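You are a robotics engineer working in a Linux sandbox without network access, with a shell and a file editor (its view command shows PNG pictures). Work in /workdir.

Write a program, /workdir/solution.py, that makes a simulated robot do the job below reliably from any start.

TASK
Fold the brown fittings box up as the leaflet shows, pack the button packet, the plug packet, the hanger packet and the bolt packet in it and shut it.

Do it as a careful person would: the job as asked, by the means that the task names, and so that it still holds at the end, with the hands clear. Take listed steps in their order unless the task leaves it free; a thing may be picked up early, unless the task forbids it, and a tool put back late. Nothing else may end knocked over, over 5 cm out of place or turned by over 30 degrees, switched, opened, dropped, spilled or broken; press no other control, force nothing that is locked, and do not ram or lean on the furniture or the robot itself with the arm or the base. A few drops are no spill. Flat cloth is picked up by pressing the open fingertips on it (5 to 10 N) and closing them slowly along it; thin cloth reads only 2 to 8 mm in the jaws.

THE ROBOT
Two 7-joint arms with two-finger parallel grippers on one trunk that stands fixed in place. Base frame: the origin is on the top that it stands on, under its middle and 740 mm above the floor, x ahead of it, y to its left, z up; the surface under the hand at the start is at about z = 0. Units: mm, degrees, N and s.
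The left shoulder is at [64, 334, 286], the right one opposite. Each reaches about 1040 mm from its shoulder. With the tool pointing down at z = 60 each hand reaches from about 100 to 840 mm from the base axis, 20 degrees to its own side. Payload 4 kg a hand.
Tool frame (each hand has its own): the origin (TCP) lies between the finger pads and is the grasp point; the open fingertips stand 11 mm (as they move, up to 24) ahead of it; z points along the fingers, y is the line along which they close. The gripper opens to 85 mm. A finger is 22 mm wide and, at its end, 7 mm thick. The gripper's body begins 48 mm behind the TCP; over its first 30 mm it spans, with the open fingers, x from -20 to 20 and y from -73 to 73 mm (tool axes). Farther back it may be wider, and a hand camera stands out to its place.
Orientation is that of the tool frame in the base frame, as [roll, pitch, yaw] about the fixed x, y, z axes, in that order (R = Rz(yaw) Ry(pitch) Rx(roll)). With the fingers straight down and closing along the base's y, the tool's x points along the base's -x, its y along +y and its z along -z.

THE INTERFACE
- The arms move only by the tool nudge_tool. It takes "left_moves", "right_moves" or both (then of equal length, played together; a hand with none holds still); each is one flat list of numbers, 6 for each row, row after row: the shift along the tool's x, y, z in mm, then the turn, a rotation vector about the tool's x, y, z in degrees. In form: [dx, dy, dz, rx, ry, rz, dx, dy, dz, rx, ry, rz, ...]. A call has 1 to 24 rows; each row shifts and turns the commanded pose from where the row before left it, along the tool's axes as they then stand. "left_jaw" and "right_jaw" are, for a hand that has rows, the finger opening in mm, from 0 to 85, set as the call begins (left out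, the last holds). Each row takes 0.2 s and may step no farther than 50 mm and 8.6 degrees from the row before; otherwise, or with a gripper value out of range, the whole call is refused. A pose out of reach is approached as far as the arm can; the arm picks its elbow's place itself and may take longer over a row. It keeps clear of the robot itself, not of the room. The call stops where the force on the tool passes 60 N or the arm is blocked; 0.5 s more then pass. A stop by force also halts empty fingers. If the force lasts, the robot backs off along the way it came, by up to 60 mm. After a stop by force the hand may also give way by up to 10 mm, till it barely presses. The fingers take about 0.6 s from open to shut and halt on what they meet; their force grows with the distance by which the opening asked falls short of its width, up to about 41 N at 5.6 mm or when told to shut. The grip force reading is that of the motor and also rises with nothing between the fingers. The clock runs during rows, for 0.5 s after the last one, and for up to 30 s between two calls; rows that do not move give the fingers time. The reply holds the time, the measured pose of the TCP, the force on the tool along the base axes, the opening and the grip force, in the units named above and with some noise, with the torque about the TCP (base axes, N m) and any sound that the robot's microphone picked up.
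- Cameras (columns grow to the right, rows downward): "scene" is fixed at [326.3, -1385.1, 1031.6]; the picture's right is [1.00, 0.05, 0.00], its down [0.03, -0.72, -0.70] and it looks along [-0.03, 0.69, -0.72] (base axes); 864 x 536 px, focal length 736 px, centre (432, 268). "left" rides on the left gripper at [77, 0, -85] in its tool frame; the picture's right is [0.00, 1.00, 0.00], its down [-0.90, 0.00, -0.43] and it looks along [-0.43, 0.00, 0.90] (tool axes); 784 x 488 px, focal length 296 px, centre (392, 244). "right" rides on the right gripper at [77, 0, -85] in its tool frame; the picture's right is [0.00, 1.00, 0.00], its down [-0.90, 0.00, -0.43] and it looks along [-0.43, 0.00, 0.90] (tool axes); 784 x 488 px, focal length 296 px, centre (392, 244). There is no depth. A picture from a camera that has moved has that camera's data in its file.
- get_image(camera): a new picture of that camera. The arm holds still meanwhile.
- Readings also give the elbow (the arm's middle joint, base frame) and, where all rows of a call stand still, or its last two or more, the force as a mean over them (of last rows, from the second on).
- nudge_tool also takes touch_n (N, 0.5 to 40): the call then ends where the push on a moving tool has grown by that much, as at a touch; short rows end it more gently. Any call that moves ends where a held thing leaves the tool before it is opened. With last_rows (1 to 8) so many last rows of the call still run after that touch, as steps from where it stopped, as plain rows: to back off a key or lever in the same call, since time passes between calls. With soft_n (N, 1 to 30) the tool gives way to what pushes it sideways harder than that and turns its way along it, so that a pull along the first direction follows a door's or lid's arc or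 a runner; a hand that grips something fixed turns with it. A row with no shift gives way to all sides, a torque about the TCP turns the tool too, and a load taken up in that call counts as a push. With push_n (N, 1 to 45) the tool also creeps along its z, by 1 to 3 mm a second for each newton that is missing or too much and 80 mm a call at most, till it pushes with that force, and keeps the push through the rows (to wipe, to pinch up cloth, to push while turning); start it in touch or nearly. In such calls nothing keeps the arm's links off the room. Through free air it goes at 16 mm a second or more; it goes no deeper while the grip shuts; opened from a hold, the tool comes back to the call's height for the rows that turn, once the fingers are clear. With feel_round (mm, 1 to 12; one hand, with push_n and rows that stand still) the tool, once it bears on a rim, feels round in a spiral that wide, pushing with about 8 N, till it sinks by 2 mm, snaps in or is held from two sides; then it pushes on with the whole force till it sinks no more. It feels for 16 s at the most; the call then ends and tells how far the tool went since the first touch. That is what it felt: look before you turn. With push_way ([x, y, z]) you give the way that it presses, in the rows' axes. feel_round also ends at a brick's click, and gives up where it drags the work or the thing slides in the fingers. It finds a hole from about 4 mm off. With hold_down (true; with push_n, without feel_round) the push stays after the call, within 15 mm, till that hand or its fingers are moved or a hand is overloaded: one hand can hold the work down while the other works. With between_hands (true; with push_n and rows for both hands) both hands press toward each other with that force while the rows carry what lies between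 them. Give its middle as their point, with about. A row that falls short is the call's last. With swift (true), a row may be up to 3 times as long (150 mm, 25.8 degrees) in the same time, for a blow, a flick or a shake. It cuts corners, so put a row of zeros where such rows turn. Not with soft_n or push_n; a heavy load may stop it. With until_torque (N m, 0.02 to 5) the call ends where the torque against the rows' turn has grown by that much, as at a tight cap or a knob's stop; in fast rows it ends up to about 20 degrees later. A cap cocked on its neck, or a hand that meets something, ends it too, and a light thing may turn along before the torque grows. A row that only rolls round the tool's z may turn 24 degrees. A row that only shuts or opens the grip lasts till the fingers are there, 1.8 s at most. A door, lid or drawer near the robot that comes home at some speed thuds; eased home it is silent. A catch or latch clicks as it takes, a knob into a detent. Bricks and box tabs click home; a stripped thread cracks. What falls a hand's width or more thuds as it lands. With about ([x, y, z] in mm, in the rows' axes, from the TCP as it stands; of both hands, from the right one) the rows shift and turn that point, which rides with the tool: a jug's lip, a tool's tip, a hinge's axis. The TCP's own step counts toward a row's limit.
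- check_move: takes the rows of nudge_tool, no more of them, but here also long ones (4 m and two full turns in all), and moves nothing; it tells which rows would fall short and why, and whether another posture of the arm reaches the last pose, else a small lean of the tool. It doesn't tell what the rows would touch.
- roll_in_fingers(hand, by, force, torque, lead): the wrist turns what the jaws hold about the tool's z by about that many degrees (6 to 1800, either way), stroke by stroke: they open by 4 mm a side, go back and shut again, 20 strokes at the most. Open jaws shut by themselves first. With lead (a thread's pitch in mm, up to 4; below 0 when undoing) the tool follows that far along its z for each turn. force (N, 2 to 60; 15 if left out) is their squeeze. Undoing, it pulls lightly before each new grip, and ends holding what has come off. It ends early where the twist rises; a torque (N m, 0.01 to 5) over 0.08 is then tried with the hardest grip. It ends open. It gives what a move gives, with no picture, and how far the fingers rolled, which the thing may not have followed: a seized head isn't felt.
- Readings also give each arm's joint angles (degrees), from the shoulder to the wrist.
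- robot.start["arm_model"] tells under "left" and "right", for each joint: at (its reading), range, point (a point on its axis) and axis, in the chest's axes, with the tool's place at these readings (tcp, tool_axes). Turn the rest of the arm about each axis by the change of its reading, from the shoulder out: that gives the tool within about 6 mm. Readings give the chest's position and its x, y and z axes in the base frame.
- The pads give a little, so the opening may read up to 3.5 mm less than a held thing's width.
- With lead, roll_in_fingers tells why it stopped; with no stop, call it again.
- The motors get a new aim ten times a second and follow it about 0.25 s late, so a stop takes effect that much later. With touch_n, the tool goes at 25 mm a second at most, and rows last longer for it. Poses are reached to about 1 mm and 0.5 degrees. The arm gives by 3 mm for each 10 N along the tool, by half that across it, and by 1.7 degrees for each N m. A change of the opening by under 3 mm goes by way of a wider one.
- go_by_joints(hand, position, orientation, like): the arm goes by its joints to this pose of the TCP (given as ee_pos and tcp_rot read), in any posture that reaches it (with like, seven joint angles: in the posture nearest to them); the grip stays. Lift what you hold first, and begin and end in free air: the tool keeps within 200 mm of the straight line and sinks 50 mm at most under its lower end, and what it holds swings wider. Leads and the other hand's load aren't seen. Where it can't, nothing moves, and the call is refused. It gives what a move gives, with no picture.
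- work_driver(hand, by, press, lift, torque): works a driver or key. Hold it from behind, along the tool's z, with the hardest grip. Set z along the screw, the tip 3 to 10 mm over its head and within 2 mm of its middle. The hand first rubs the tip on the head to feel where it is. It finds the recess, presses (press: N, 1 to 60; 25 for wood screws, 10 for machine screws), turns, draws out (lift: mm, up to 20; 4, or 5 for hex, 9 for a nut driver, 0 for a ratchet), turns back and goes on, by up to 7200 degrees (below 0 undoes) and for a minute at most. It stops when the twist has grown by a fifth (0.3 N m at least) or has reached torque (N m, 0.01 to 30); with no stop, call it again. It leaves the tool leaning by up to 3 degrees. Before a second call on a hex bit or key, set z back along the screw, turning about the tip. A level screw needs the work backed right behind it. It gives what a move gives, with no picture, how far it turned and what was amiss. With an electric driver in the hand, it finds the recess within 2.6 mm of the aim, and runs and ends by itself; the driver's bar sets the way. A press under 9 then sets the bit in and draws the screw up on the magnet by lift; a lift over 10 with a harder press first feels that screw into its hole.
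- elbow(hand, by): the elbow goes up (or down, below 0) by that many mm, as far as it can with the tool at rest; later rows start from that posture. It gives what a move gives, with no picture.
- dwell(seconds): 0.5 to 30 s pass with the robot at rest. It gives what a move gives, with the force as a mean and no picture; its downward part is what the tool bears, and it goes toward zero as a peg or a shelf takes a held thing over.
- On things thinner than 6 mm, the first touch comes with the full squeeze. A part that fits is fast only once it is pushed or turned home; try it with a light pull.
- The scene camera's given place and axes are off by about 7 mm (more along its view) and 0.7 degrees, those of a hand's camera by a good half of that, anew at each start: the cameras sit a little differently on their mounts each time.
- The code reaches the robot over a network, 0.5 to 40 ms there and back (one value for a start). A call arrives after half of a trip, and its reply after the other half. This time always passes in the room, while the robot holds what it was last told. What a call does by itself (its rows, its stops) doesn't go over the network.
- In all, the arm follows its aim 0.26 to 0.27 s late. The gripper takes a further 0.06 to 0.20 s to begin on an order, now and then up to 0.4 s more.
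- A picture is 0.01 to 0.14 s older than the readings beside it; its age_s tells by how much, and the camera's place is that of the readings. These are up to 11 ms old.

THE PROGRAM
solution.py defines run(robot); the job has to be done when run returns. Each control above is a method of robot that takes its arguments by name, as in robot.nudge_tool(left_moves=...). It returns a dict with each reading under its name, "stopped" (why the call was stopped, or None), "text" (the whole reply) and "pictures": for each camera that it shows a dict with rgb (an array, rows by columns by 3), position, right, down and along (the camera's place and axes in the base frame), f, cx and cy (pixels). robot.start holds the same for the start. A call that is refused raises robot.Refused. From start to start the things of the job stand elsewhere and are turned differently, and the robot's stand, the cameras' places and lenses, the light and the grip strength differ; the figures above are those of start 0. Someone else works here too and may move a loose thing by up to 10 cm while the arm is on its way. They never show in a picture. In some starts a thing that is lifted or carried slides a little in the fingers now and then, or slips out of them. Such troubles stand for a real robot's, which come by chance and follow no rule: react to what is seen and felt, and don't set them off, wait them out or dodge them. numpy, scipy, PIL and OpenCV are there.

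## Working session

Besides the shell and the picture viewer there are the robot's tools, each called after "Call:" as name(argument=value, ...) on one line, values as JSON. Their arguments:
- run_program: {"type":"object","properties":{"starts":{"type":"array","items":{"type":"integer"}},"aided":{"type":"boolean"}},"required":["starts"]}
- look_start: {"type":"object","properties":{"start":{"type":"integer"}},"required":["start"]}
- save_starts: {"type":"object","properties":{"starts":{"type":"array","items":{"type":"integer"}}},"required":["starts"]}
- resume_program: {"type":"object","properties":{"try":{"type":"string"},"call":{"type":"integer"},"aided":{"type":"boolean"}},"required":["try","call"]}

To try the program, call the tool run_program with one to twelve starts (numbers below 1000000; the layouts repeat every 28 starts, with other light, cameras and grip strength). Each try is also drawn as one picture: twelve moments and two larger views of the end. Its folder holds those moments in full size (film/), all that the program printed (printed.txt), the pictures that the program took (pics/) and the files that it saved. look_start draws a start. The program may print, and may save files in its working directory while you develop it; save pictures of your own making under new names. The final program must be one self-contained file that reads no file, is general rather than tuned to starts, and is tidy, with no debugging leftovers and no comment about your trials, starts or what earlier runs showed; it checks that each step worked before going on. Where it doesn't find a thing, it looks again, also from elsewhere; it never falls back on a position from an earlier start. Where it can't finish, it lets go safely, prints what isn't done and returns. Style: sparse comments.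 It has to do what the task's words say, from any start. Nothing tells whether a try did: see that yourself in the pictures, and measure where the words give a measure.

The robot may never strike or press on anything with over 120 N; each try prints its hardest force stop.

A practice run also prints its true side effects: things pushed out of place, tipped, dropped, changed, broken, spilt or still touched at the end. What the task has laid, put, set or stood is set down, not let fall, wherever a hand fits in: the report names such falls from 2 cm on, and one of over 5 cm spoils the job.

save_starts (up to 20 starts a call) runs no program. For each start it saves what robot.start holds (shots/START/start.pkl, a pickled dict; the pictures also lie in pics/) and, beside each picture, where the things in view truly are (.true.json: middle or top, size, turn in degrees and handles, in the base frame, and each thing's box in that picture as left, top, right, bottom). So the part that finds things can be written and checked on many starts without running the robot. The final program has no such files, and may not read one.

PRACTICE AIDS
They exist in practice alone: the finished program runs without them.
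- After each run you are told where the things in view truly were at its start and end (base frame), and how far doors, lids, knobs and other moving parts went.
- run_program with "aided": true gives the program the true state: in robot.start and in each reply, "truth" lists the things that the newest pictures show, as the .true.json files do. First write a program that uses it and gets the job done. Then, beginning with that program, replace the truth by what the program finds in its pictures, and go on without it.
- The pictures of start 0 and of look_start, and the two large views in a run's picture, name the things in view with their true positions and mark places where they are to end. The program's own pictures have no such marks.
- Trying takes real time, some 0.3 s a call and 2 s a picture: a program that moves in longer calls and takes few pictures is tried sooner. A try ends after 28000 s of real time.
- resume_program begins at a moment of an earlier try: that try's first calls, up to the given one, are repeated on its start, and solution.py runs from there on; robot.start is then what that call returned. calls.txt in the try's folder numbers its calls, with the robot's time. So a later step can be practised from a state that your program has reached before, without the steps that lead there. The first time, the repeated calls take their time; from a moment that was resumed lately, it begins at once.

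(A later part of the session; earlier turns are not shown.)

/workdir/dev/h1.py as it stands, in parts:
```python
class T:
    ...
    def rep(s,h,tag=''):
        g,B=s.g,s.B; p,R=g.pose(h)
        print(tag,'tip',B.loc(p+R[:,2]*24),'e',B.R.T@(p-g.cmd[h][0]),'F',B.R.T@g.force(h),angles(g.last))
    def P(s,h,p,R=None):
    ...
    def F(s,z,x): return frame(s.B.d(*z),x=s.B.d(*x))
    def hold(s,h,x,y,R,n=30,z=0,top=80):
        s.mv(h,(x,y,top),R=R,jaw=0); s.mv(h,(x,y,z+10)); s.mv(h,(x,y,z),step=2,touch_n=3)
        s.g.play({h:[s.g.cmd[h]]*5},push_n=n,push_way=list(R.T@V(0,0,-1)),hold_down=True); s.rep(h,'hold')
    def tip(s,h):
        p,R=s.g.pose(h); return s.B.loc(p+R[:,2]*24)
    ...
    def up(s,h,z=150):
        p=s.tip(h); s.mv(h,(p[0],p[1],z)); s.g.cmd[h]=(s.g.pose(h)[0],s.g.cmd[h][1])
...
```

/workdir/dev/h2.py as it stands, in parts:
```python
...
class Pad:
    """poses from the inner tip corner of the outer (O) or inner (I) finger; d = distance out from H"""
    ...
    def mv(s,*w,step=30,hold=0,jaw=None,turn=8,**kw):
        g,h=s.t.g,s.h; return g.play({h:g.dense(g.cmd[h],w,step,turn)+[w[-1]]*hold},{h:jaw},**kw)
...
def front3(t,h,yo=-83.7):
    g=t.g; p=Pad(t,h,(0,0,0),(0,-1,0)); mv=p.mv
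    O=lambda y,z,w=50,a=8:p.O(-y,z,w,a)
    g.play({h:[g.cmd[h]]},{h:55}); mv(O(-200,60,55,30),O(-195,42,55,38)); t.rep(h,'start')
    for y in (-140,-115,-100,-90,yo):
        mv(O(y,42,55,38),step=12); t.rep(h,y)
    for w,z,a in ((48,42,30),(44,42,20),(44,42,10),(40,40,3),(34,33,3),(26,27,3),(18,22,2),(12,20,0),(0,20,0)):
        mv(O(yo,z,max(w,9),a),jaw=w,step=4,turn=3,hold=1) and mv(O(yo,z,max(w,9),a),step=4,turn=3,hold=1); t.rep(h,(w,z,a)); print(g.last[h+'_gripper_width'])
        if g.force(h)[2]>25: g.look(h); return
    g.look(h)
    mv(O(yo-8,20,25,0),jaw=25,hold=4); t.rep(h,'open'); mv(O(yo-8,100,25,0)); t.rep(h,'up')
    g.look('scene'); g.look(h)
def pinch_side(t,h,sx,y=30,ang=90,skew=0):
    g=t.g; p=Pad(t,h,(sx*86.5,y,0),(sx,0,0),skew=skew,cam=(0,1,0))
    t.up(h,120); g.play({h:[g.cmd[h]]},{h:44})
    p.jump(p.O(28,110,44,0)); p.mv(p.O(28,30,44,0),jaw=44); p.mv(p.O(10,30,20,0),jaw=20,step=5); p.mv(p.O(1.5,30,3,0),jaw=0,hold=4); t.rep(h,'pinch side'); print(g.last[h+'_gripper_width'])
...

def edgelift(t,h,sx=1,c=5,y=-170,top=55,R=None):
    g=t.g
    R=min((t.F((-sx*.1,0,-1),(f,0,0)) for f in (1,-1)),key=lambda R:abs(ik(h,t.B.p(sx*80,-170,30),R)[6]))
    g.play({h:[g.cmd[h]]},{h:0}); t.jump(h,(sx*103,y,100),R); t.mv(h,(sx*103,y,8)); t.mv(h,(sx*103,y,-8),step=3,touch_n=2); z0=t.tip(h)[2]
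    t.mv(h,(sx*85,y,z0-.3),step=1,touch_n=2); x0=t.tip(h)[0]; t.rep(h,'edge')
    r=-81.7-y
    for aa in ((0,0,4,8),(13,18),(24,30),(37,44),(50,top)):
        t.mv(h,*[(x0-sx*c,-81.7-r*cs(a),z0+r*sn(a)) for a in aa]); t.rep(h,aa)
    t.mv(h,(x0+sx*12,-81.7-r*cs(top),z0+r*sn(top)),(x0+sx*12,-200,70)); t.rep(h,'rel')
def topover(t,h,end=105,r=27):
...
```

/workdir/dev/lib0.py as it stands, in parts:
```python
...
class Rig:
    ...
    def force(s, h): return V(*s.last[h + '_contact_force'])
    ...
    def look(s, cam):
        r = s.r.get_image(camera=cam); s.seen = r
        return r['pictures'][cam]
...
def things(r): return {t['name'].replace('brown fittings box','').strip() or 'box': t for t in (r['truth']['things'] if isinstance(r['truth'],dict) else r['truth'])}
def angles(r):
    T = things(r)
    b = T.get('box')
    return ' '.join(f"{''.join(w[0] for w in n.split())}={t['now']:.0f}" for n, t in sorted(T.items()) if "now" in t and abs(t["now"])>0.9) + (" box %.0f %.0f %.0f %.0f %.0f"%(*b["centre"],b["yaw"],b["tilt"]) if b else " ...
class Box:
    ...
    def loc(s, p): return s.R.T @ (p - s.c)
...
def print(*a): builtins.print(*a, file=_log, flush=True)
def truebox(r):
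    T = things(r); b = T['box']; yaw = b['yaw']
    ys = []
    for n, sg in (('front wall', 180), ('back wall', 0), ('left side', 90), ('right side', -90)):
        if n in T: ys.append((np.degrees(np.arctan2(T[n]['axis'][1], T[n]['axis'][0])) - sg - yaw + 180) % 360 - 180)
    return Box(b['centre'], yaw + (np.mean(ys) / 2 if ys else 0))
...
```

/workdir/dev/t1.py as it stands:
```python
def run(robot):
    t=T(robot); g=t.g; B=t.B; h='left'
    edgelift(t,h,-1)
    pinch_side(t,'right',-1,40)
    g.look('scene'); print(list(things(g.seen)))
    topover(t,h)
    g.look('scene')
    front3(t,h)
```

```bash
cd /workdir && ./last 300
```

```text
038_start27
jump left [ 27.8  28.9  -0.  106.2  -3.5  50.  -25.4] [ 28.1  29.1   0.8 105.9  -4.   50.5 -24.7]
edge tip [-102.7 -169.8    1.2] e [0. 0. 0.] F [-0.  -0.4  0.1] lfe=80 ls=75 rfe=82 rs=78 box 300 -38 1 -180 0
(0, 0, 4, 8) tip [ -97.1 -169.4   12.3] e [ 0.6 -0.3 -0.9] F [ 1.4 -0.6 -0.2] lfe=80 ls=75 rfe=82 rs=78 box 300 -38 1 -180 0
(13, 18) tip [ -97.2 -165.5   28.6] e [0.5 0.2 0.4] F [-0.5 -0.1  0.6] lfe=80 ls=75 rfe=82 rs=78 box 300 -38 1 -180 0
(24, 30) tip [ -98.1 -157.5   45.4] e [-0.5  0.7  0.4] F [ 0.3 -0.   0.7] lfe=80 ls=75 rfe=82 rs=78 box 300 -38 1 -180 0
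(37, 44) tip [ -97.7 -144.3   61.8] e [-0.1  0.9 -0.4] F [-0.5  0.1  0.4] lfe=80 ls=75 rfe=82 rs=78 box 300 -37 1 -180 0
(50, 55) tip [ -96.6 -132.2   73. ] e [ 1.   0.1 -0.3] F [-0.7  0.2  0.5] lfe=80 ls=75 rfe=82 rs=78 box 300 -37 1 -180 0
rel tip [-114.1 -200.4   71.1] e [ 0.6 -0.4  1.1] F [ 0.5 -0.5  0.2] lfe=80 ls=75 rfe=82 rs=78 box 300 -37 1 -180 0
jump right [  38.2   27.     1.7  107.    -1.1   46.  -125.9]
pinch side tip [-87.   40.2  30.4] e [-0.5  0.2  0.1] F [-0.4 -0.2  2.2] lfe=80 ls=90 rs=77 box 301 -36 2 180 0
2.7
['box', 'button packet', 'inside', 'plug packet', 'hanger packet', 'bolt packet', 'left side', 'left back ear', 'back wall', 'left front ear', 'inner wall', 'wall top', 'front wall', 'left lid wing', 'right side', 'right back ear']
up tip [   0.9 -106.5   79.2] e [ 1.  -0.3  1.3] F [-0.3  0.1  0.1] lfe=80 ls=90 rfe=81 rs=77 box 301 -36 2 180 0
0 tip [  0.4 -89.9  80.4] e [ 0.5 -0.5  0.9] F [-0.3  0.6  0.1] lfe=80 ls=90 rfe=81 rs=77 box 301 -36 2 180 0
20 tip [  1.3 -80.5  78.6] e [ 1.4 -0.4  0.3] F [-0.7 -0.5  0.2] lfe=80 ls=90 rfe=81 rs=77 box 301 -36 2 180 0
40 tip [  0.6 -71.9  74.8] e [ 0.7 -0.2  0.7] F [0.3 0.1 0.1] lfe=80 ls=90 rfe=81 rs=77 box 301 -36 2 180 0
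60 tip [  0.  -60.3  68.8] e [ 0.1 -0.3 -0.3] F [-0.6 -0.3  0.4] lfe=80 ls=90 rfe=81 rs=77 box 301 -36 2 180 0
75 tip [  0.7 -51.6  64.9] e [0.8 0.1 0.2] F [-0.2  0.2 -0.2] lfe=80 ls=90 rfe=81 rs=77 box 301 -36 2 180 0
90 tip [  1.  -49.3  58.7] e [ 1.1 -0.6  0.4] F [0.  0.2 0.5] lfe=80 ls=90 rfe=81 rs=77 box 301 -36 2 180 0
105 tip [  0.4 -49.5  51.4] e [ 0.5 -0.3  0.1] F [-0.1 -0.2  0.1] lfe=80 ls=90 rfe=81 rs=77 box 301 -36 2 180 0
rel tip [  -0.4 -196.    88.4] e [-0.3  0.2  0.4] F [0.3 0.4 0.2] lfe=80 ls=90 rfe=81 rs=77 box 301 -36 2 180 0
start tip [   0.  -172.1   57.1] e [ 0.1 -1.1  1.2] F [-0.2 -0.4  0.1] lfe=80 ls=90 rfe=81 rs=77 box 300 -36 2 180 0
-140 tip [   0.2 -116.5   56.7] e [ 0.3 -0.5  0.8] F [ 1.3  0.4 -0.5] lfe=80 ls=90 rfe=81 rs=77 box 301 -36 2 180 0
-115 tip [  0.6 -91.1  57.3] e [ 0.7 -0.1  1.4] F [-0.8 -0.9  0. ] lfe=80 ls=90 rfe=81 rs=77 box 301 -36 2 180 0
-100 tip [  1.1 -76.3  57.1] e [ 1.2 -0.3  1.2] F [-0.1 -0.3  0.3] lfe=80 ls=90 rfe=81 rs=77 box 301 -36 2 180 0
-90 tip [  1.5 -66.2  57.5] e [ 1.6 -0.2  1.6] F [-0.2  0.5  0.6] lfe=80 ls=90 rfe=81 rs=77 box 301 -36 2 180 0
-83.7 tip [  1.3 -60.3  56.7] e [ 1.4 -0.6  0.7] F [ 0.2 -0.2  0.2] lfe=80 ls=90 rfe=81 rs=77 box 301 -36 2 180 0
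(48, 42, 30) tip [  1.1 -62.4  52.8] e [ 1.1 -0.8  0.9] F [-0.3 -0.6 -0.1] lfe=80 ls=90 rfe=81 rs=77 box 301 -36 2 180 0
48.0
(44, 42, 20) tip [  0.6 -62.6  49.2] e [ 0.7 -0.3  1.3] F [0.  0.1 0.2] lfe=80 ls=90 rfe=81 rs=77 box 301 -36 2 180 0
43.9
(44, 42, 10) tip [  0.  -61.8  45.3] e [ 0.1 -0.1  1.2] F [-0.5 -0.4  0.3] lfe=80 ls=90 rfe=81 rs=77 box 301 -36 2 180 0
43.9
(40, 40, 3) tip [  0.8 -64.3  40. ] e [ 0.8 -0.7  0.3] F [0.  0.5 0. ] lfe=80 ls=90 rfe=81 rs=77 box 301 -36 2 180 0
39.9
(34, 33, 3) tip [  0.2 -66.9  34. ] e [ 0.2 -0.2  0.8] F [-0.7 -0.6 -0.3] lfe=80 ls=90 rfe=81 rs=77 box 301 -36 2 180 0
34.0
(26, 27, 3) tip [  0.3 -71.4  28.4] e [ 0.3 -0.7  0.7] F [-0.4  0.3  0.6] lfe=80 ls=90 rfe=81 rs=77 box 301 -36 2 180 0
26.0
(18, 22, 2) tip [  0.1 -75.4  23.6] e [ 0.2 -0.7  0.9] F [ 0.2 -0.1  0.7] lfe=80 ls=90 rfe=81 rs=77 box 301 -36 2 180 0
17.9
(12, 20, 0) tip [  0.5 -78.7  21.3] e [ 0.5 -1.1  0.8] F [ 0.1 -0.8  0.1] lfe=80 ls=90 rfe=81 rs=77 box 301 -36 2 180 0
11.9
(0, 20, 0) tip [  0.2 -80.1  21.3] e [ 0.2 -1.   0.8] F [-0.2  0.4 -0.2] lfe=80 ls=90 rfe=81 rs=77 box 301 -36 2 180 0
0.2
open tip [  0.2 -80.1  21.3] e [ 0.2 -1.   1.2] F [ 0.5 -0.6 -0.1] lfe=80 ls=90 rfe=81 rs=77 box 301 -36 2 180 0
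up tip [  1.1 -79.8 101. ] e [ 1.2 -0.8  0.9] F [0.2 0.1 0. ] lfe=80 ls=90 rfe=81 rs=77 box 301 -36 2 180 0
```

```bash
cd /workdir && python3 - <<'EOF'
s=open('dev/h2.py').read()
s=s.replace("t.mv(h,(sx*85,y,z0-.3),step=1,touch_n=2); x0=t.tip(h)[0]; t.rep(h,'edge')","x0=sx*93; z0-=.4; t.mv(h,(x0,y,z0))")
s=s.replace("def edgelift(t,h,sx=1,c=5","def edgelift(t,h,sx=1,c=7")
s=s.replace("(x0+sx*12,-200,70)); t.rep(h,'rel')","(x0+sx*12,-200,70)); t.rep(h,'rel'); assert 'fw' in angles(g.last)")
open('dev/h2.py','w').write(s)
s=open('dev/h1.py').read()
s=s.replace("print(tag,'tip',B.loc(p+R[:,2]*24),'e',B.R.T@(p-g.cmd[h][0]),'F',B.R.T@g.force(h),angles(g.last))","f=lambda v:' '.join('%.0f'%a for a in v); print(tag,'tip',f(B.loc(p+R[:,2]*24)),'e',f(B.R.T@(p-g.cmd[h][0])),'F',f(B.R.T@g.force(h)),'w',g.last[h+'_gripper_width'],angles(g.last))")
open('dev/h1.py','w').write(s)
EOF
sed -i "s/; print(g.last\[h+'_gripper_width'\])//" dev/h2.py
cat dev/lib0.py dev/h1.py dev/h2.py dev/t1.py > solution.py
```

```text
(no output)
```

Call:
resume_program(try="029_start27", call=91, aided=true)

```text
start 27: the program crashed; ended at 206 s after 12 calls; force stops 0; side effects: fittings box is still touched; picture: runs/039_start27/film.png
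truly, at the start (base frame, mm): brown fittings box middle [234.0, 205.0, 2.0], turned -170.0 degrees; button packet middle [348.0, 463.0, 10.0], turned 152.0 degrees; brown fittings box inside top [235.0, 203.0, 3.0], turned -170.0 degrees; plug packet middle [191.0, 644.0, 9.0], turned -29.0 degrees; hanger packet middle [385.0, 687.0, 9.0], turned -126.0 degrees; bolt packet middle [236.0, 515.0, 9.0], turned -16.0 degrees; brown fittings box left lid wing middle [372.0, 11.0, 2.0], turned to 0.0 degrees (shut 90.0, open 0.0); brown fittings box left back ear middle [364.0, 118.0, 2.0], turned to 0.0 degrees (shut 90.0, open 0.0); brown fittings box lid middle [270.0, -3.0, 2.0], turned to 0.0 degrees (shut 90.0, open 0.0); brown fittings box back wall middle [253.0, 98.0, 2.0], turned to -0.0 degrees (shut 90.0, open 0.0); brown fittings box left side middle [346.0, 224.0, 2.0], turned to -0.0 degrees (shut 90.0, open 0.0); brown fittings box lid flap middle [287.0, -100.0, 2.0], turned to 0.0 degrees (shut 90.0, open 0.0); brown fittings box right lid wing middle [170.0, -24.0, 2.0], turned to 0.0 degrees (shut 90.0, open 0.0); brown fittings box right back ear middle [141.0, 80.0, 2.0], turned to 0.0 degrees (shut 90.0, open 0.0); brown fittings box left front ear middle [328.0, 330.0, 2.0], turned to -0.0 degrees (shut 90.0, open 0.0); brown fittings box right side middle [123.0, 186.0, 2.0], turned to -0.0 degrees (shut 90.0, open 0.0)
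truly, at the end (base frame, mm): brown fittings box middle [299.0, -37.0, 1.0], turned -179.0 degrees; button packet middle [348.0, 463.0, 10.0], turned 152.0 degrees; brown fittings box inside top [299.0, -39.0, 3.0], turned -179.0 degrees; plug packet middle [191.0, 644.0, 9.0], turned -29.0 degrees; hanger packet middle [385.0, 687.0, 9.0], turned -126.0 degrees; bolt packet middle [236.0, 515.0, 9.0], turned -16.0 degrees; brown fittings box left side middle [392.0, -36.0, 27.0], turned to 75.4 degrees (shut 90.0, open 0.0); brown fittings box back wall middle [301.0, -146.0, 2.0], turned to 0.3 degrees (shut 90.0, open 0.0); brown fittings box left front ear middle [363.0, 47.0, 34.0], turned to 79.7 degrees (shut 90.0, open 0.0); brown fittings box left back ear middle [394.0, -144.0, 27.0], turned to 0.1 degrees (shut 90.0, open 0.0); brown fittings box right side middle [207.0, -39.0, 28.0], turned to 77.5 degrees (shut 90.0, open 0.0); brown fittings box front wall middle [298.0, 71.0, 2.0], turned to 0.6 degrees (shut 90.0, open 0.0); brown fittings box right front ear middle [234.0, 44.0, 34.0], turned to 81.5 degrees (shut 90.0, open 0.0); brown fittings box inner wall middle [297.0, 130.0, 3.0], turned to 0.7 degrees (shut 90.0, open 0.0); brown fittings box right back ear middle [209.0, -146.0, 27.0], turned to -0.1 degrees (shut 90.0, open 0.0); brown fittings box wall top middle [297.0, 101.0, 2.0], turned to 0.4 degrees (shut 90.0, open 0.0)
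truly, parts that move: brown fittings box left lid wing turns from 90 (shut) to 0 (open) degrees: 0 at the start, 0 to 0 on the way, 0 at the end; brown fittings box left back ear turns from 90 (shut) to 0 (open) degrees: 0 at the start, 0 to 0.2 on the way, 0.1 at the end; brown fittings box lid turns from 90 (shut) to 0 (open) degrees: 0 at the start, 0 to 0 on the way, 0 at the end; brown fittings box back wall turns from 90 (shut) to 0 (open) degrees: -0 at the start, -0 to 0.3 on the way, 0.3 at the end; brown fittings box left side turns from 90 (shut) to 0 (open) degrees: -0 at the start, -0 to 75.5 on the way, 75.4 at the end; brown fittings box lid flap turns from 90 (shut) to 0 (open) degrees: 0 at the start, 0 to 0 on the way, 0 at the end; brown fittings box right lid wing turns from 90 (shut) to 0 (open) degrees: 0 at the start, 0 to 0 on the way, 0 at the end; brown fittings box right back ear turns from 90 (shut) to 0 (open) degrees: 0 at the start, -0.1 to 0 on the way, -0.1 at the end
Traceback (most recent call last):
  File "solution.py", line 275, in run
    edgelift(t,h,-1)
    ~~~~~~~~^^^^^^^^
  File "solution.py", line 263, in edgelift
    t.mv(h,(x0+sx*12,-81.7-r*cs(top),z0+r*sn(top)),(x0+sx*12,-200,70)); t.rep(h,'rel'); assert 'fw' in angles(g.last)
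                                                                                               ^^^^^^^^^^^^^^^^^^^^^^
AssertionError
```

```bash
cd /workdir && ./last 300
```

```text
039_start27
jump left [ 27.8  28.9  -0.  106.2  -3.5  50.  -25.4] [ 27.6  28.8  -0.2 106.3  -3.   50.  -25.7]
(0, 0, 4, 8) tip -90 -169 13 e -4 -0 -0 F -8 -1 -2 w 0.2 fw=7 lfe=80 ls=75 rfe=82 rs=78 wt=1 box 299 -37 1 -179 0
(13, 18) tip -89 -166 28 e -2 -0 -0 F -6 -0 -2 w 0.2 fw=15 iw=3 lfe=80 ls=75 rfe=82 rs=78 wt=4 box 299 -37 1 -179 0
(24, 30) tip -85 -158 45 e 1 1 1 F -1 0 0 w 0.2 lfe=80 ls=75 rfe=82 rs=78 box 299 -37 1 -179 0
(37, 44) tip -86 -145 62 e 0 1 -0 F -0 -1 -1 w 0.2 lfe=80 ls=75 rfe=82 rs=78 box 299 -37 1 -179 0
(50, 55) tip -85 -132 73 e 1 0 -0 F 0 0 -0 w 0.2 lfe=80 ls=75 rfe=82 rs=78 box 299 -37 1 -179 0
rel tip -104 -201 71 e 1 -1 1 F -1 -0 0 w 0.2 lfe=80 ls=75 rfe=82 rs=78 box 299 -37 1 -179 0
```

```bash
cd /workdir && cat > dev/t1.py <<'EOF'
def run(robot):
    t=T(robot); g=t.g; B=t.B; h='left'
    t.up('right',30); t.hold('right',0,-52,g.cmd['right'][1],40,top=30)
    edgelift(t,h,-1,c=11)
    pinch_side(t,'right',-1,40)
    g.look('scene'); print(list(things(g.seen)))
    topover(t,h)
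    g.look('scene')
    front3(t,h)
EOF
cat dev/lib0.py dev/h1.py dev/h2.py dev/t1.py > solution.py
```

```text
(no output)
```

Call:
resume_program(try="029_start27", call=91, aided=true)

```text
start 27: the program ran to its end; ended at 261 s after 57 calls; force stops 0; side effects: fittings box left side is still touched; picture: runs/040_start27/film.png
truly, at the start (base frame, mm): brown fittings box middle [234.0, 205.0, 2.0], turned -170.0 degrees; button packet middle [348.0, 463.0, 10.0], turned 152.0 degrees; brown fittings box inside top [235.0, 203.0, 3.0], turned -170.0 degrees; plug packet middle [191.0, 644.0, 9.0], turned -29.0 degrees; hanger packet middle [385.0, 687.0, 9.0], turned -126.0 degrees; bolt packet middle [236.0, 515.0, 9.0], turned -16.0 degrees; brown fittings box left lid wing middle [372.0, 11.0, 2.0], turned to 0.0 degrees (shut 90.0, open 0.0); brown fittings box left back ear middle [364.0, 118.0, 2.0], turned to 0.0 degrees (shut 90.0, open 0.0); brown fittings box lid middle [270.0, -3.0, 2.0], turned to 0.0 degrees (shut 90.0, open 0.0); brown fittings box back wall middle [253.0, 98.0, 2.0], turned to -0.0 degrees (shut 90.0, open 0.0); brown fittings box left side middle [346.0, 224.0, 2.0], turned to -0.0 degrees (shut 90.0, open 0.0); brown fittings box lid flap middle [287.0, -100.0, 2.0], turned to 0.0 degrees (shut 90.0, open 0.0); brown fittings box right lid wing middle [170.0, -24.0, 2.0], turned to 0.0 degrees (shut 90.0, open 0.0); brown fittings box right back ear middle [141.0, 80.0, 2.0], turned to 0.0 degrees (shut 90.0, open 0.0); brown fittings box left front ear middle [328.0, 330.0, 2.0], turned to -0.0 degrees (shut 90.0, open 0.0); brown fittings box right side middle [123.0, 186.0, 2.0],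 turned to -0.0 degrees (shut 90.0, open 0.0)
truly, at the end (base frame, mm): brown fittings box middle [300.0, -34.0, 2.0], turned 180.0 degrees; button packet middle [348.0, 463.0, 10.0], turned 152.0 degrees; brown fittings box inside top [300.0, -36.0, 3.0], turned 180.0 degrees; plug packet middle [191.0, 644.0, 9.0], turned -29.0 degrees; hanger packet middle [385.0, 687.0, 9.0], turned -126.0 degrees; bolt packet middle [236.0, 515.0, 9.0], turned -16.0 degrees; brown fittings box left side middle [387.0, -35.0, 28.0], turned to 89.9 degrees (shut 90.0, open 0.0); brown fittings box left back ear middle [387.0, -142.0, 28.0], turned to 0.1 degrees (shut 90.0, open 0.0); brown fittings box right front ear middle [236.0, 48.0, 34.0], turned to 81.4 degrees (shut 90.0, open 0.0); brown fittings box left front ear middle [358.0, 49.0, 28.0], turned to 79.6 degrees (shut 90.0, open 0.0); brown fittings box back wall middle [300.0, -143.0, 2.0], turned to 0.0 degrees (shut 90.0, open 0.0); brown fittings box front wall middle [300.0, 74.0, 3.0], turned to 3.4 degrees (shut 90.0, open 0.0); brown fittings box wall top middle [300.0, 104.0, 5.0], turned to 0.3 degrees (shut 90.0, open 0.0); brown fittings box inner wall middle [301.0, 133.0, 7.0], turned to 0.6 degrees (shut 90.0, open 0.0); brown fittings box right side middle [208.0, -34.0, 28.0], turned to 77.1 degrees (shut 90.0, open 0.0); brown fittings box left lid wing middle [403.0, -249.0, 2.0], turned to 0.1 degrees (shut 90.0, open 0.0)
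truly, parts that move: brown fittings box left lid wing turns from 90 (shut) to 0 (open) degrees: 0 at the start, 0 to 0.1 on the way, 0.1 at the end; brown fittings box left back ear turns from 90 (shut) to 0 (open) degrees: 0 at the start, 0 to 0.2 on the way, 0.1 at the end; brown fittings box lid turns from 90 (shut) to 0 (open) degrees: 0 at the start, 0 to 0 on the way, 0 at the end; brown fittings box back wall turns from 90 (shut) to 0 (open) degrees: -0 at the start, -0 to 0.3 on the way, 0 at the end; brown fittings box left side turns from 90 (shut) to 0 (open) degrees: -0 at the start, -0 to 90 on the way, 89.9 at the end; brown fittings box lid flap turns from 90 (shut) to 0 (open) degrees: 0 at the start, 0 to 0 on the way, 0 at the end; brown fittings box right lid wing turns from 90 (shut) to 0 (open) degrees: 0 at the start, 0 to 0 on the way, 0 at the end; brown fittings box right back ear turns from 90 (shut) to 0 (open) degrees: 0 at the start, -0.1 to 0 on the way, -0.1 at the end
```

```bash
cd /workdir && ./last 300
```

```text
040_start27
hold tip -0 -51 6 e 0 0 0 F 3 8 40 w 0.0 lfe=80 ls=75 rfe=82 rs=78 box 300 -38 2 -180 0
jump left [ 27.8  28.9  -0.  106.2  -3.5  50.  -25.4] [ 28.3  28.9   1.  106.2  -3.9  50.2 -24.6]
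(0, 0, 4, 8) tip -89 -172 14 e -7 -2 1 F -11 -3 1 w 0.2 fw=7 iw=1 lfe=80 ls=75 rfe=82 rs=78 wt=2 box 300 -37 2 -179 0
(13, 18) tip -88 -168 29 e -6 -2 1 F -11 -4 -1 w 0.2 fw=15 iw=3 lfe=80 ls=75 rfe=82 rs=78 wt=5 box 299 -37 2 -179 0
(24, 30) tip -82 -160 45 e 0 -1 -0 F 1 0 -1 w 0.2 fw=3 lfe=80 ls=75 rfe=82 rs=78 box 299 -37 2 -179 0
(37, 44) tip -82 -147 62 e 0 -1 0 F 0 0 -0 w 0.2 fw=3 lfe=80 ls=75 rfe=82 rs=78 box 300 -36 2 -179 0
(50, 55) tip -82 -132 73 e 0 0 -0 F -0 -0 -0 w 0.2 fw=3 lfe=80 ls=75 rfe=82 rs=78 box 300 -36 2 -179 0
rel tip -104 -201 71 e 1 -2 1 F 0 -1 -0 w 0.2 fw=3 lfe=80 ls=75 rfe=82 rs=78 box 300 -36 2 -179 0
jump right [  38.3   27.1    1.8  106.8   -1.1   46.2 -126. ]
pinch side tip -87 39 32 e -0 -1 1 F 0 -0 2 w 3.3 fw=3 lfe=80 ls=90 rs=77 box 300 -35 2 -180 0
['box', 'button packet', 'inside', 'plug packet', 'hanger packet', 'bolt packet', 'left side', 'left back ear', 'back wall', 'left front ear', 'inner wall', 'wall top', 'front wall', 'left lid wing', 'right side', 'right back ear']
up tip 1 -108 79 e 1 -2 1 F 1 -1 -0 w 0.2 fw=3 lfe=80 ls=90 rfe=81 rs=77 box 300 -34 2 180 0
0 tip 1 -91 80 e 1 -2 1 F 0 -0 -0 w 0.2 fw=3 lfe=80 ls=90 rfe=81 rs=77 box 300 -34 2 180 0
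20 tip 1 -81 79 e 1 -1 0 F 0 0 0 w 0.2 fw=3 lfe=80 ls=90 rfe=81 rs=77 box 300 -34 2 180 0
40 tip 1 -73 74 e 1 -1 -0 F 0 0 -1 w 0.2 fw=3 lfe=80 ls=90 rfe=81 rs=77 box 300 -34 2 180 0
60 tip 1 -62 70 e 1 -2 1 F 0 -0 -0 w 0.2 fw=3 lfe=80 ls=90 rfe=81 rs=77 box 300 -34 2 180 0
75 tip 1 -53 65 e 1 -1 -0 F 0 -1 0 w 0.2 fw=3 lfe=80 ls=90 rfe=81 rs=77 box 300 -34 2 180 0
90 tip 1 -51 60 e 1 -2 1 F -0 -0 -0 w 0.2 fw=3 lfe=80 ls=90 rfe=81 rs=77 box 300 -34 2 180 0
105 tip 1 -51 53 e 1 -1 2 F -1 0 1 w 0.2 fw=3 lfe=80 ls=90 rfe=81 rs=77 box 300 -34 2 180 0
rel tip 1 -199 89 e 1 -3 1 F 0 0 -0 w 0.2 fw=3 lfe=80 ls=90 rfe=81 rs=77 box 300 -34 2 180 0
start tip 0 -173 56 e 0 -2 1 F -0 -0 -0 w 55.1 fw=3 lfe=80 ls=90 rfe=81 rs=77 box 300 -35 2 180 0
-140 tip 2 -116 57 e 2 -0 1 F 0 0 -0 w 55.1 fw=3 lfe=80 ls=90 rfe=81 rs=77 box 300 -34 2 180 0
-115 tip 2 -92 57 e 2 -1 1 F 0 1 0 w 55.1 fw=3 lfe=80 ls=90 rfe=81 rs=77 box 300 -34 2 180 0
-100 tip 1 -77 57 e 1 -1 1 F 0 1 0 w 55.1 fw=3 lfe=80 ls=90 rfe=81 rs=77 box 300 -34 2 180 0
-90 tip 0 -68 57 e 0 -2 2 F -0 -1 1 w 55.1 fw=3 lfe=80 ls=90 rfe=81 rs=77 box 300 -34 2 180 0
-83.7 tip 1 -62 58 e 1 -2 2 F -0 -1 0 w 55.1 fw=3 lfe=80 ls=90 rfe=81 rs=77 box 300 -34 2 180 0
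(48, 42, 30) tip 1 -63 53 e 1 -1 1 F 1 -1 -1 w 48.2 fw=3 lfe=80 ls=90 rfe=81 rs=77 box 300 -34 2 180 0
(44, 42, 20) tip 0 -65 49 e 0 -3 1 F -0 0 0 w 43.9 fw=3 lfe=80 ls=90 rfe=81 rs=77 box 300 -34 2 180 0
(44, 42, 10) tip 1 -63 45 e 1 -1 1 F -0 0 -0 w 43.9 fw=3 lfe=80 ls=90 rfe=81 rs=77 box 300 -34 2 180 0
(40, 40, 3) tip 1 -66 41 e 1 -2 1 F -0 0 1 w 39.9 fw=3 lfe=80 ls=90 rfe=81 rs=77 box 300 -34 2 180 0
(34, 33, 3) tip -0 -69 34 e -0 -2 1 F -1 -0 0 w 33.8 fw=3 lfe=80 ls=90 rfe=81 rs=77 box 300 -34 2 180 0
(26, 27, 3) tip 1 -73 29 e 1 -2 2 F -0 -0 -0 w 26.0 fw=3 lfe=80 ls=90 rfe=81 rs=77 box 300 -34 2 180 0
(18, 22, 2) tip 1 -76 24 e 1 -2 1 F 0 -0 1 w 18.0 fw=3 lfe=80 ls=90 rfe=81 rs=77 box 300 -34 2 180 0
(12, 20, 0) tip 1 -79 22 e 1 -2 1 F -1 -0 0 w 12.2 fw=3 lfe=80 ls=90 rfe=81 rs=77 box 300 -34 2 180 0
(0, 20, 0) tip 1 -81 22 e 1 -1 1 F -0 -0 0 w 0.1 fw=3 lfe=80 ls=90 rfe=81 rs=77 box 300 -34 2 180 0
open tip 1 -81 22 e 1 -1 2 F -1 0 -0 w 24.7 fw=3 lfe=80 ls=90 rfe=81 rs=77 box 300 -34 2 180 0
up tip -1 -80 102 e -1 -1 2 F -0 -0 0 w 24.7 fw=3 lfe=80 ls=90 rfe=81 rs=77 box 300 -34 1 180 0
```

```bash
cd /workdir && python3 - <<'EOF'
s=open('dev/h2.py').read()
s=s.replace("t.F((-sx*.1,0,-1),(f,0,0))","t.F((-sx*.02,0,-1),(f,0,0))")
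s=s.replace("for aa in ((0,0,4,8),(13,18),(24,30),(37,44),(50,top)):","for aa in ((0,0,4,8,13,18,24,30,37,44,50,top),):")
s=s.replace("; assert 'fw' in angles(g.last)","; assert things(g.last)['front wall']['now']>15")
open('dev/h2.py','w').write(s)
EOF
cat > dev/t1.py <<'EOF'
def run(robot):
    t=T(robot); g=t.g; B=t.B; h='left'
    t.up('right',30); t.hold('right',0,-52,g.cmd['right'][1],40,top=30)
    edgelift(t,h,-1,c=11)
    pinch_side(t,'right',-1,40)
    g.look('scene'); t.B=truebox(g.seen)
    topover(t,h)
    g.look('scene')
    front3(t,h)
EOF
cat dev/lib0.py dev/h1.py dev/h2.py dev/t1.py > solution.py
```

```text
(no output)
```

Call:
resume_program(try="029_start27", call=91, aided=true)

```text
start 27: the program ran to its end; ended at 263 s after 55 calls; force stops 0; side effects: fittings box left side is still touched; picture: runs/041_start27/film.png
truly, at the start (base frame, mm): brown fittings box middle [234.0, 205.0, 2.0], turned -170.0 degrees; button packet middle [348.0, 463.0, 10.0], turned 152.0 degrees; brown fittings box inside top [235.0, 203.0, 3.0], turned -170.0 degrees; plug packet middle [191.0, 644.0, 9.0], turned -29.0 degrees; hanger packet middle [385.0, 687.0, 9.0], turned -126.0 degrees; bolt packet middle [236.0, 515.0, 9.0], turned -16.0 degrees; brown fittings box left lid wing middle [372.0, 11.0, 2.0], turned to 0.0 degrees (shut 90.0, open 0.0); brown fittings box left back ear middle [364.0, 118.0, 2.0], turned to 0.0 degrees (shut 90.0, open 0.0); brown fittings box lid middle [270.0, -3.0, 2.0], turned to 0.0 degrees (shut 90.0, open 0.0); brown fittings box back wall middle [253.0, 98.0, 2.0], turned to -0.0 degrees (shut 90.0, open 0.0); brown fittings box left side middle [346.0, 224.0, 2.0], turned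 to -0.0 degrees (shut 90.0, open 0.0); brown fittings box lid flap middle [287.0, -100.0, 2.0], turned to 0.0 degrees (shut 90.0, open 0.0); brown fittings box right lid wing middle [170.0, -24.0, 2.0], turned to 0.0 degrees (shut 90.0, open 0.0); brown fittings box right back ear middle [141.0, 80.0, 2.0], turned to 0.0 degrees (shut 90.0, open 0.0); brown fittings box left front ear middle [328.0, 330.0, 2.0], turned to -0.0 degrees (shut 90.0, open 0.0); brown fittings box right side middle [123.0, 186.0, 2.0], turned to -0.0 degrees (shut 90.0, open 0.0)
truly, at the end (base frame, mm): brown fittings box middle [300.0, -37.0, 2.0], turned -180.0 degrees; button packet middle [348.0, 463.0, 10.0], turned 152.0 degrees; brown fittings box inside top [300.0, -38.0, 3.0], turned -180.0 degrees; plug packet middle [191.0, 644.0, 9.0], turned -29.0 degrees; hanger packet middle [385.0, 687.0, 9.0], turned -126.0 degrees; bolt packet middle [236.0, 515.0, 9.0], turned -16.0 degrees; brown fittings box left side middle [387.0, -36.0, 28.0], turned to 89.8 degrees (shut 90.0, open 0.0); brown fittings box inner wall middle [300.0, 55.0, 67.0], turned to 32.1 degrees (shut 90.0, open 0.0); brown fittings box left back ear middle [387.0, -144.0, 28.0], turned to 0.1 degrees (shut 90.0, open 0.0); brown fittings box wall top middle [300.0, 76.0, 47.0], turned to 57.0 degrees (shut 90.0, open 0.0); brown fittings box front wall middle [300.0, 61.0, 23.0], turned to 51.8 degrees (shut 90.0, open 0.0); brown fittings box right front ear middle [236.0, 45.0, 34.0], turned to 81.6 degrees (shut 90.0, open 0.0); brown fittings box left front ear middle [357.0, 43.0, 29.0], turned to 87.2 degrees (shut 90.0, open 0.0); brown fittings box back wall middle [301.0, -145.0, 2.0], turned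 to 0.2 degrees (shut 90.0, open 0.0); brown fittings box right side middle [208.0, -37.0, 28.0], turned to 77.5 degrees (shut 90.0, open 0.0); brown fittings box left lid wing middle [404.0, -251.0, 2.0], turned to 0.2 degrees (shut 90.0, open 0.0)
truly, parts that move: brown fittings box left lid wing turns from 90 (shut) to 0 (open) degrees: 0 at the start, 0 to 0.2 on the way, 0.2 at the end; brown fittings box left back ear turns from 90 (shut) to 0 (open) degrees: 0 at the start, 0 to 0.2 on the way, 0.1 at the end; brown fittings box lid turns from 90 (shut) to 0 (open) degrees: 0 at the start, 0 to 0 on the way, 0 at the end; brown fittings box back wall turns from 90 (shut) to 0 (open) degrees: -0 at the start, -0.3 to 0.3 on the way, 0.2 at the end; brown fittings box left side turns from 90 (shut) to 0 (open) degrees: -0 at the start, -0 to 90.1 on the way, 89.8 at the end; brown fittings box lid flap turns from 90 (shut) to 0 (open) degrees: 0 at the start, 0 to 0 on the way, 0 at the end; brown fittings box right lid wing turns from 90 (shut) to 0 (open) degrees: 0 at the start, 0 to 0 on the way, 0 at the end; brown fittings box right back ear turns from 90 (shut) to 0 (open) degrees: 0 at the start, -0.1 to 0 on the way, -0.1 at the end
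```

```bash
cd /workdir && ./last 300
```

```text
041_start27
hold tip -0 -51 6 e 0 0 0 F 3 8 40 w 0.0 lfe=80 ls=75 rfe=82 rs=78 box 300 -38 2 -180 0
jump left [ 29.5  26.4  -0.  110.5  -0.8  44.1 -28.9] [ 29.6  26.4   0.2 110.4  -0.7  44.2 -28.9]
(0, 0, 4, 8, 13, 18, 24, 30, 37, 44, 50, 55) tip -90 -133 72 e -7 -1 0 F -12 -1 0 w 0.2 fw=55 iw=1 lfe=80 ls=75 rfe=82 rs=78 wt=3 box 299 -37 1 -179 0
rel tip -105 -201 72 e -0 -1 2 F 0 -1 1 w 0.2 fw=22 iw=1 lfe=80 ls=75 rfe=82 rs=78 wt=1 box 299 -37 1 -179 0
jump right [  38.9   27.     2.5  107.2   -1.4   45.8 -125.7]
pinch side tip -87 41 31 e -0 1 0 F -0 0 1 w 3.2 fw=18 iw=1 lfe=80 ls=89 rs=77 wt=1 box 300 -34 2 -180 0
up tip 1 -107 80 e 1 -1 2 F -0 -1 -2 w 0.2 fw=76 iw=5 lfe=89 ls=90 rfe=85 rs=76 wt=5 box 300 -35 2 -179 0
0 tip -0 -90 80 e -0 -0 1 F 1 -1 -0 w 0.2 fw=87 iw=5 lfe=89 ls=90 rfe=89 rs=76 wt=5 box 300 -35 2 -180 0
20 tip 0 -81 79 e 1 -1 1 F -1 -2 0 w 0.2 fw=90 iw=6 lfe=90 ls=90 rfe=91 rs=76 wt=8 box 300 -36 2 -179 0
40 tip 0 -73 77 e 0 -1 3 F 1 -5 5 w 0.2 fw=91 iw=12 lfe=90 ls=90 rfe=93 rs=76 wt=16 box 300 -36 2 -179 0
60 tip 0 -63 71 e 0 -3 2 F 1 -5 4 w 0.2 fw=91 iw=12 lfe=92 ls=90 rfe=99 rs=77 wt=39 box 300 -37 2 -179 0
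75 tip -0 -53 67 e -0 -1 2 F 1 -4 5 w 0.2 fw=91 iw=12 lfe=95 ls=90 rfe=104 rs=80 wt=56 box 300 -38 2 -179 0
90 tip -0 -51 62 e -0 -2 3 F 1 -5 8 w 0.2 fw=91 iw=12 lfe=99 ls=90 rfe=107 rs=83 wt=68 box 300 -38 2 -179 0
105 tip -0 -50 55 e -0 -0 4 F 0 -4 8 w 0.2 fw=91 iw=11 lfe=100 ls=90 rfe=107 rs=90 wt=84 box 300 -38 2 -179 0
rel tip -1 -195 89 e -1 1 1 F 1 1 0 w 0.2 fw=51 iw=2 lfe=87 ls=90 rfe=82 rs=78 wt=47 box 300 -34 2 -180 0
start tip -0 -171 58 e 0 -0 2 F 0 0 0 w 55.1 fw=51 iw=2 lfe=87 ls=90 rfe=82 rs=78 wt=47 box 300 -34 2 -180 0
-140 tip -0 -116 58 e -0 -0 2 F -0 -1 -0 w 55.1 fw=62 iw=2 lfe=88 ls=90 rfe=82 rs=78 wt=51 box 300 -35 2 -180 0
-115 tip -0 -91 58 e 0 0 2 F -1 -1 0 w 55.1 fw=78 iw=2 lfe=89 ls=90 rfe=86 rs=76 wt=54 box 300 -35 2 -180 0
-100 tip 1 -76 58 e 1 -0 2 F 1 -1 0 w 55.1 fw=86 iw=2 lfe=89 ls=90 rfe=95 rs=76 wt=54 box 300 -35 2 -180 0
-90 tip 1 -66 58 e 1 -0 2 F 0 -0 0 w 55.1 fw=90 iw=3 lfe=90 ls=90 rfe=102 rs=78 wt=56 box 300 -35 2 -180 0
-83.7 tip 0 -60 57 e 0 -1 1 F 0 -0 1 w 55.1 fw=90 iw=3 lfe=90 ls=90 rfe=103 rs=79 wt=58 box 300 -35 2 -180 0
(48, 42, 30) tip 1 -62 54 e 0 -0 2 F 1 -0 2 w 48.7 fw=88 iw=6 lfe=90 ls=90 rfe=103 rs=82 wt=69 box 300 -35 2 -180 0
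(44, 42, 20) tip -0 -62 51 e -0 0 3 F -1 -0 2 w 43.7 fw=88 iw=9 lfe=90 ls=90 rfe=102 rs=86 wt=78 box 300 -34 2 -180 0
STOP stopped in row 1 (left hand): the held thing left the tool; the commanded pose is now the measured one
(44, 42, 10) tip 1 -60 46 e 1 -3 1 F 1 -7 6 w 36.7 fw=90 iw=9 lfe=90 ls=90 rfe=100 rs=89 wt=85 box 300 -37 2 -179 0
(40, 40, 3) tip 0 -60 42 e 0 -1 2 F 0 -4 5 w 40.1 fw=90 iw=10 lfe=90 ls=90 rfe=97 rs=90 wt=91 box 300 -36 2 -179 0
STOP stopped in row 3 (left hand): the held thing left the tool; the commanded pose is now the measured one
(34, 33, 3) tip -1 -62 37 e -0 1 3 F 0 -2 8 w 35.8 fw=90 iw=15 lfe=90 ls=90 rfe=91 rs=90 wt=98 box 300 -37 2 -180 0
(26, 27, 3) tip -1 -66 32 e -1 1 3 F -1 -3 9 w 27.4 fw=90 iw=37 lfe=90 ls=90 rfe=90 rs=90 wt=98 box 300 -38 2 -179 0
(18, 22, 2) tip -1 -69 27 e -1 1 4 F 2 -5 13 w 20.1 fw=90 iw=59 lfe=90 ls=90 rfe=90 rs=90 wt=98 box 300 -38 2 -179 0
(12, 20, 0) tip -1 -69 27 e -1 4 6 F 1 -2 15 w 19.7 fw=90 iw=59 lfe=90 ls=90 rfe=90 rs=90 wt=98 box 300 -38 2 -179 0
(0, 20, 0) tip -1 -70 27 e -1 5 6 F 1 1 17 w 19.7 fw=90 iw=60 lfe=90 ls=90 rfe=90 rs=90 wt=98 box 300 -38 2 -179 0
open tip -1 -69 21 e -1 5 0 F -1 3 2 w 25.6 fw=89 iw=57 lfe=90 ls=90 rfe=90 rs=90 wt=96 box 300 -36 2 -180 0
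up tip -0 -87 96 e -0 -12 -4 F 0 -0 0 w 25.4 fw=52 iw=32 lfe=87 ls=90 rfe=82 rs=78 wt=57 box 300 -37 2 -180 0
```

```bash
cd /workdir; tail -16 runs/041_start27/calls.txt
cat > dev/t1.py <<'EOF'
def run(robot):
    t=T(robot); g=t.g; B=t.B; h='left'
    t.B=Box((300,-35),180)
    p=Pad(t,h,(0,0,0),(0,-1,0)); mv=p.mv; yo=-83.7
    O=lambda y,z,w=50,a=8:p.O(-y,z,w,a)
    t.rep(h,'0')
    for w,z,a in ((37,24,0),(33,8,0),(25,7,-2),(17,7,-3),(12,7,-3),(8,7,-3),(0,7,-3),(10,7,-3)):
        mv(O(yo,z,max(w,10),a),jaw=w,step=4,turn=3,hold=3) and mv(O(yo,z,max(w,10),a),step=4,turn=3,hold=1); t.rep(h,(w,z,a))
    mv(O(yo-8,7,25,0),jaw=25,hold=4); t.rep(h,'open'); mv(O(yo-8,100,25,0)); t.rep(h,'up')
    g.look('scene'); g.look(h)
EOF
cat dev/lib0.py dev/h1.py dev/h2.py dev/t1.py > solution.py
```

```text
131 246.3 s nudge_tool
132 248.5 s nudge_tool
133 249.2 s nudge_tool
134 250.8 s nudge_tool
135 252.2 s nudge_tool
136 253.2 s nudge_tool
137 254.3 s nudge_tool
138 255.4 s nudge_tool
139 256.6 s nudge_tool
140 258.0 s nudge_tool
141 258.9 s nudge_tool
142 258.9 s get_image
143 261.6 s nudge_tool
144 262.7 s nudge_tool
145 262.7 s get_image
146 262.7 s get_image
```

Call:
resume_program(try="041_start27", call=135, aided=true)

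```text
start 27: the program ran to its end; ended at 272 s after 16 calls; force stops 0; side effects: fittings box left side is still touched; picture: runs/042_start27/film.png
truly, at the start (base frame, mm): brown fittings box middle [234.0, 205.0, 2.0], turned -170.0 degrees; button packet middle [348.0, 463.0, 10.0], turned 152.0 degrees; brown fittings box inside top [235.0, 203.0, 3.0], turned -170.0 degrees; plug packet middle [191.0, 644.0, 9.0], turned -29.0 degrees; hanger packet middle [385.0, 687.0, 9.0], turned -126.0 degrees; bolt packet middle [236.0, 515.0, 9.0], turned -16.0 degrees; brown fittings box left lid wing middle [372.0, 11.0, 2.0], turned to 0.0 degrees (shut 90.0, open 0.0); brown fittings box left back ear middle [364.0, 118.0, 2.0], turned to 0.0 degrees (shut 90.0, open 0.0); brown fittings box lid middle [270.0, -3.0, 2.0], turned to 0.0 degrees (shut 90.0, open 0.0); brown fittings box back wall middle [253.0, 98.0, 2.0], turned to -0.0 degrees (shut 90.0, open 0.0); brown fittings box left side middle [346.0, 224.0, 2.0], turned to -0.0 degrees (shut 90.0, open 0.0); brown fittings box lid flap middle [287.0, -100.0, 2.0], turned to 0.0 degrees (shut 90.0, open 0.0); brown fittings box right lid wing middle [170.0, -24.0, 2.0], turned to 0.0 degrees (shut 90.0, open 0.0); brown fittings box right back ear middle [141.0, 80.0, 2.0], turned to 0.0 degrees (shut 90.0, open 0.0); brown fittings box left front ear middle [328.0, 330.0, 2.0], turned to -0.0 degrees (shut 90.0, open 0.0); brown fittings box right side middle [123.0, 186.0, 2.0], turned to -0.0 degrees (shut 90.0, open 0.0)
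truly, at the end (base frame, mm): brown fittings box middle [300.0, -36.0, 2.0], turned -180.0 degrees; button packet middle [348.0, 463.0, 10.0], turned 152.0 degrees; brown fittings box inside top [300.0, -37.0, 3.0], turned -180.0 degrees; plug packet middle [191.0, 644.0, 9.0], turned -29.0 degrees; hanger packet middle [385.0, 687.0, 9.0], turned -126.0 degrees; bolt packet middle [236.0, 515.0, 9.0], turned -16.0 degrees; brown fittings box left side middle [386.0, -35.0, 28.0], turned to 90.0 degrees (shut 90.0, open 0.0); brown fittings box wall top middle [299.0, 43.0, 55.0], turned to 77.6 degrees (shut 90.0, open 0.0); brown fittings box left back ear middle [387.0, -143.0, 28.0], turned to 0.1 degrees (shut 90.0, open 0.0); brown fittings box inner wall middle [299.0, 39.0, 30.0], turned to 101.4 degrees (shut 90.0, open 0.0); brown fittings box front wall middle [299.0, 46.0, 28.0], turned to 89.6 degrees (shut 90.0, open 0.0); brown fittings box left front ear middle [357.0, 43.0, 28.0], turned to 89.6 degrees (shut 90.0, open 0.0); brown fittings box right front ear middle [242.0, 42.0, 29.0], turned to 89.6 degrees (shut 90.0, open 0.0); brown fittings box back wall middle [301.0, -144.0, 2.0], turned to -0.2 degrees (shut 90.0, open 0.0); brown fittings box right side middle [213.0, -36.0, 28.0], turned to 88.6 degrees (shut 90.0, open 0.0); brown fittings box left lid wing middle [404.0, -250.0, 2.0], turned to 0.0 degrees (shut 90.0, open 0.0)
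truly, parts that move: brown fittings box left lid wing turns from 90 (shut) to 0 (open) degrees: 0 at the start, 0 to 0.1 on the way, 0 at the end; brown fittings box left back ear turns from 90 (shut) to 0 (open) degrees: 0 at the start, 0 to 0.2 on the way, 0.1 at the end; brown fittings box lid turns from 90 (shut) to 0 (open) degrees: 0 at the start, 0 to 0 on the way, 0 at the end; brown fittings box back wall turns from 90 (shut) to 0 (open) degrees: -0 at the start, -1.1 to 0.3 on the way, -0.2 at the end; brown fittings box left side turns from 90 (shut) to 0 (open) degrees: -0 at the start, -0 to 90.4 on the way, 90 at the end; brown fittings box lid flap turns from 90 (shut) to 0 (open) degrees: 0 at the start, 0 to 0 on the way, 0 at the end; brown fittings box right lid wing turns from 90 (shut) to 0 (open) degrees: 0 at the start, 0 to 0 on the way, 0 at the end; brown fittings box right back ear turns from 90 (shut) to 0 (open) degrees: 0 at the start, -0.1 to 0 on the way, -0.1 at the end
```

```bash
cd /workdir && ./last 300
```

```text
042_start27
0 tip 0 -61 42 e 0 0 0 F -0 -4 6 w 40.2 fw=90 iw=10 lfe=90 ls=90 rfe=97 rs=90 wt=91 box 300 -36 2 -179 0
STOP stopped in row 5 (left hand): the held thing left the tool; the commanded pose is now the measured one
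(37, 24, 0) tip -0 -63 25 e -0 -0 1 F -0 -1 4 w 38.2 fw=90 iw=33 lfe=90 ls=90 rfe=90 rs=90 wt=98 box 300 -36 2 -180 0
STOP stopped in row 4 (left hand): the held thing left the tool; the commanded pose is now the measured one
(33, 8, 0) tip -0 -65 8 e -0 -0 0 F 0 -1 1 w 32.9 fw=89 iw=54 lfe=90 ls=90 rfe=90 rs=90 wt=97 box 300 -37 2 -180 0
STOP stopped in row 4 (left hand): the held thing left the tool; the commanded pose is now the measured one
(25, 7, -2) tip 0 -69 7 e 0 -1 -0 F 1 -2 0 w 26.0 fw=89 iw=64 lfe=90 ls=90 rfe=90 rs=90 wt=96 box 301 -36 2 -180 0
(17, 7, -3) tip -0 -73 8 e -0 -0 1 F 1 -2 0 w 20.6 fw=89 iw=86 lfe=90 ls=90 rfe=90 rs=89 wt=81 box 301 -35 2 180 0
(12, 7, -3) tip 0 -75 7 e 0 0 0 F 1 -1 4 w 14.7 fw=89 iw=102 lfe=90 ls=90 rfe=90 rs=89 wt=72 box 301 -35 2 -180 0
(8, 7, -3) tip 0 -77 8 e 0 -0 0 F 2 -2 4 w 9.8 fw=90 iw=108 lfe=90 ls=90 rfe=90 rs=88 wt=72 box 301 -36 2 -180 1
(0, 7, -3) tip 0 -77 8 e 0 -1 0 F 3 -0 4 w 9.6 bw=-1 fw=90 iw=107 lfe=90 ls=90 rfe=90 rs=88 wt=73 box 301 -36 3 -180 1
(10, 7, -3) tip 0 -76 7 e 0 -0 -0 F -1 -2 -1 w 11.3 fw=90 iw=103 lfe=90 ls=90 rfe=90 rs=88 wt=76 box 300 -37 2 -179 0
open tip -0 -76 7 e -0 0 -0 F -0 -0 1 w 24.9 fw=90 iw=102 lfe=90 ls=90 rfe=90 rs=89 wt=77 box 300 -36 2 -180 0
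up tip -1 -87 98 e -0 -10 -2 F 0 -1 -0 w 24.9 fw=90 iw=101 lfe=90 ls=90 rfe=90 rs=89 wt=78 box 300 -36 2 -180 0
```

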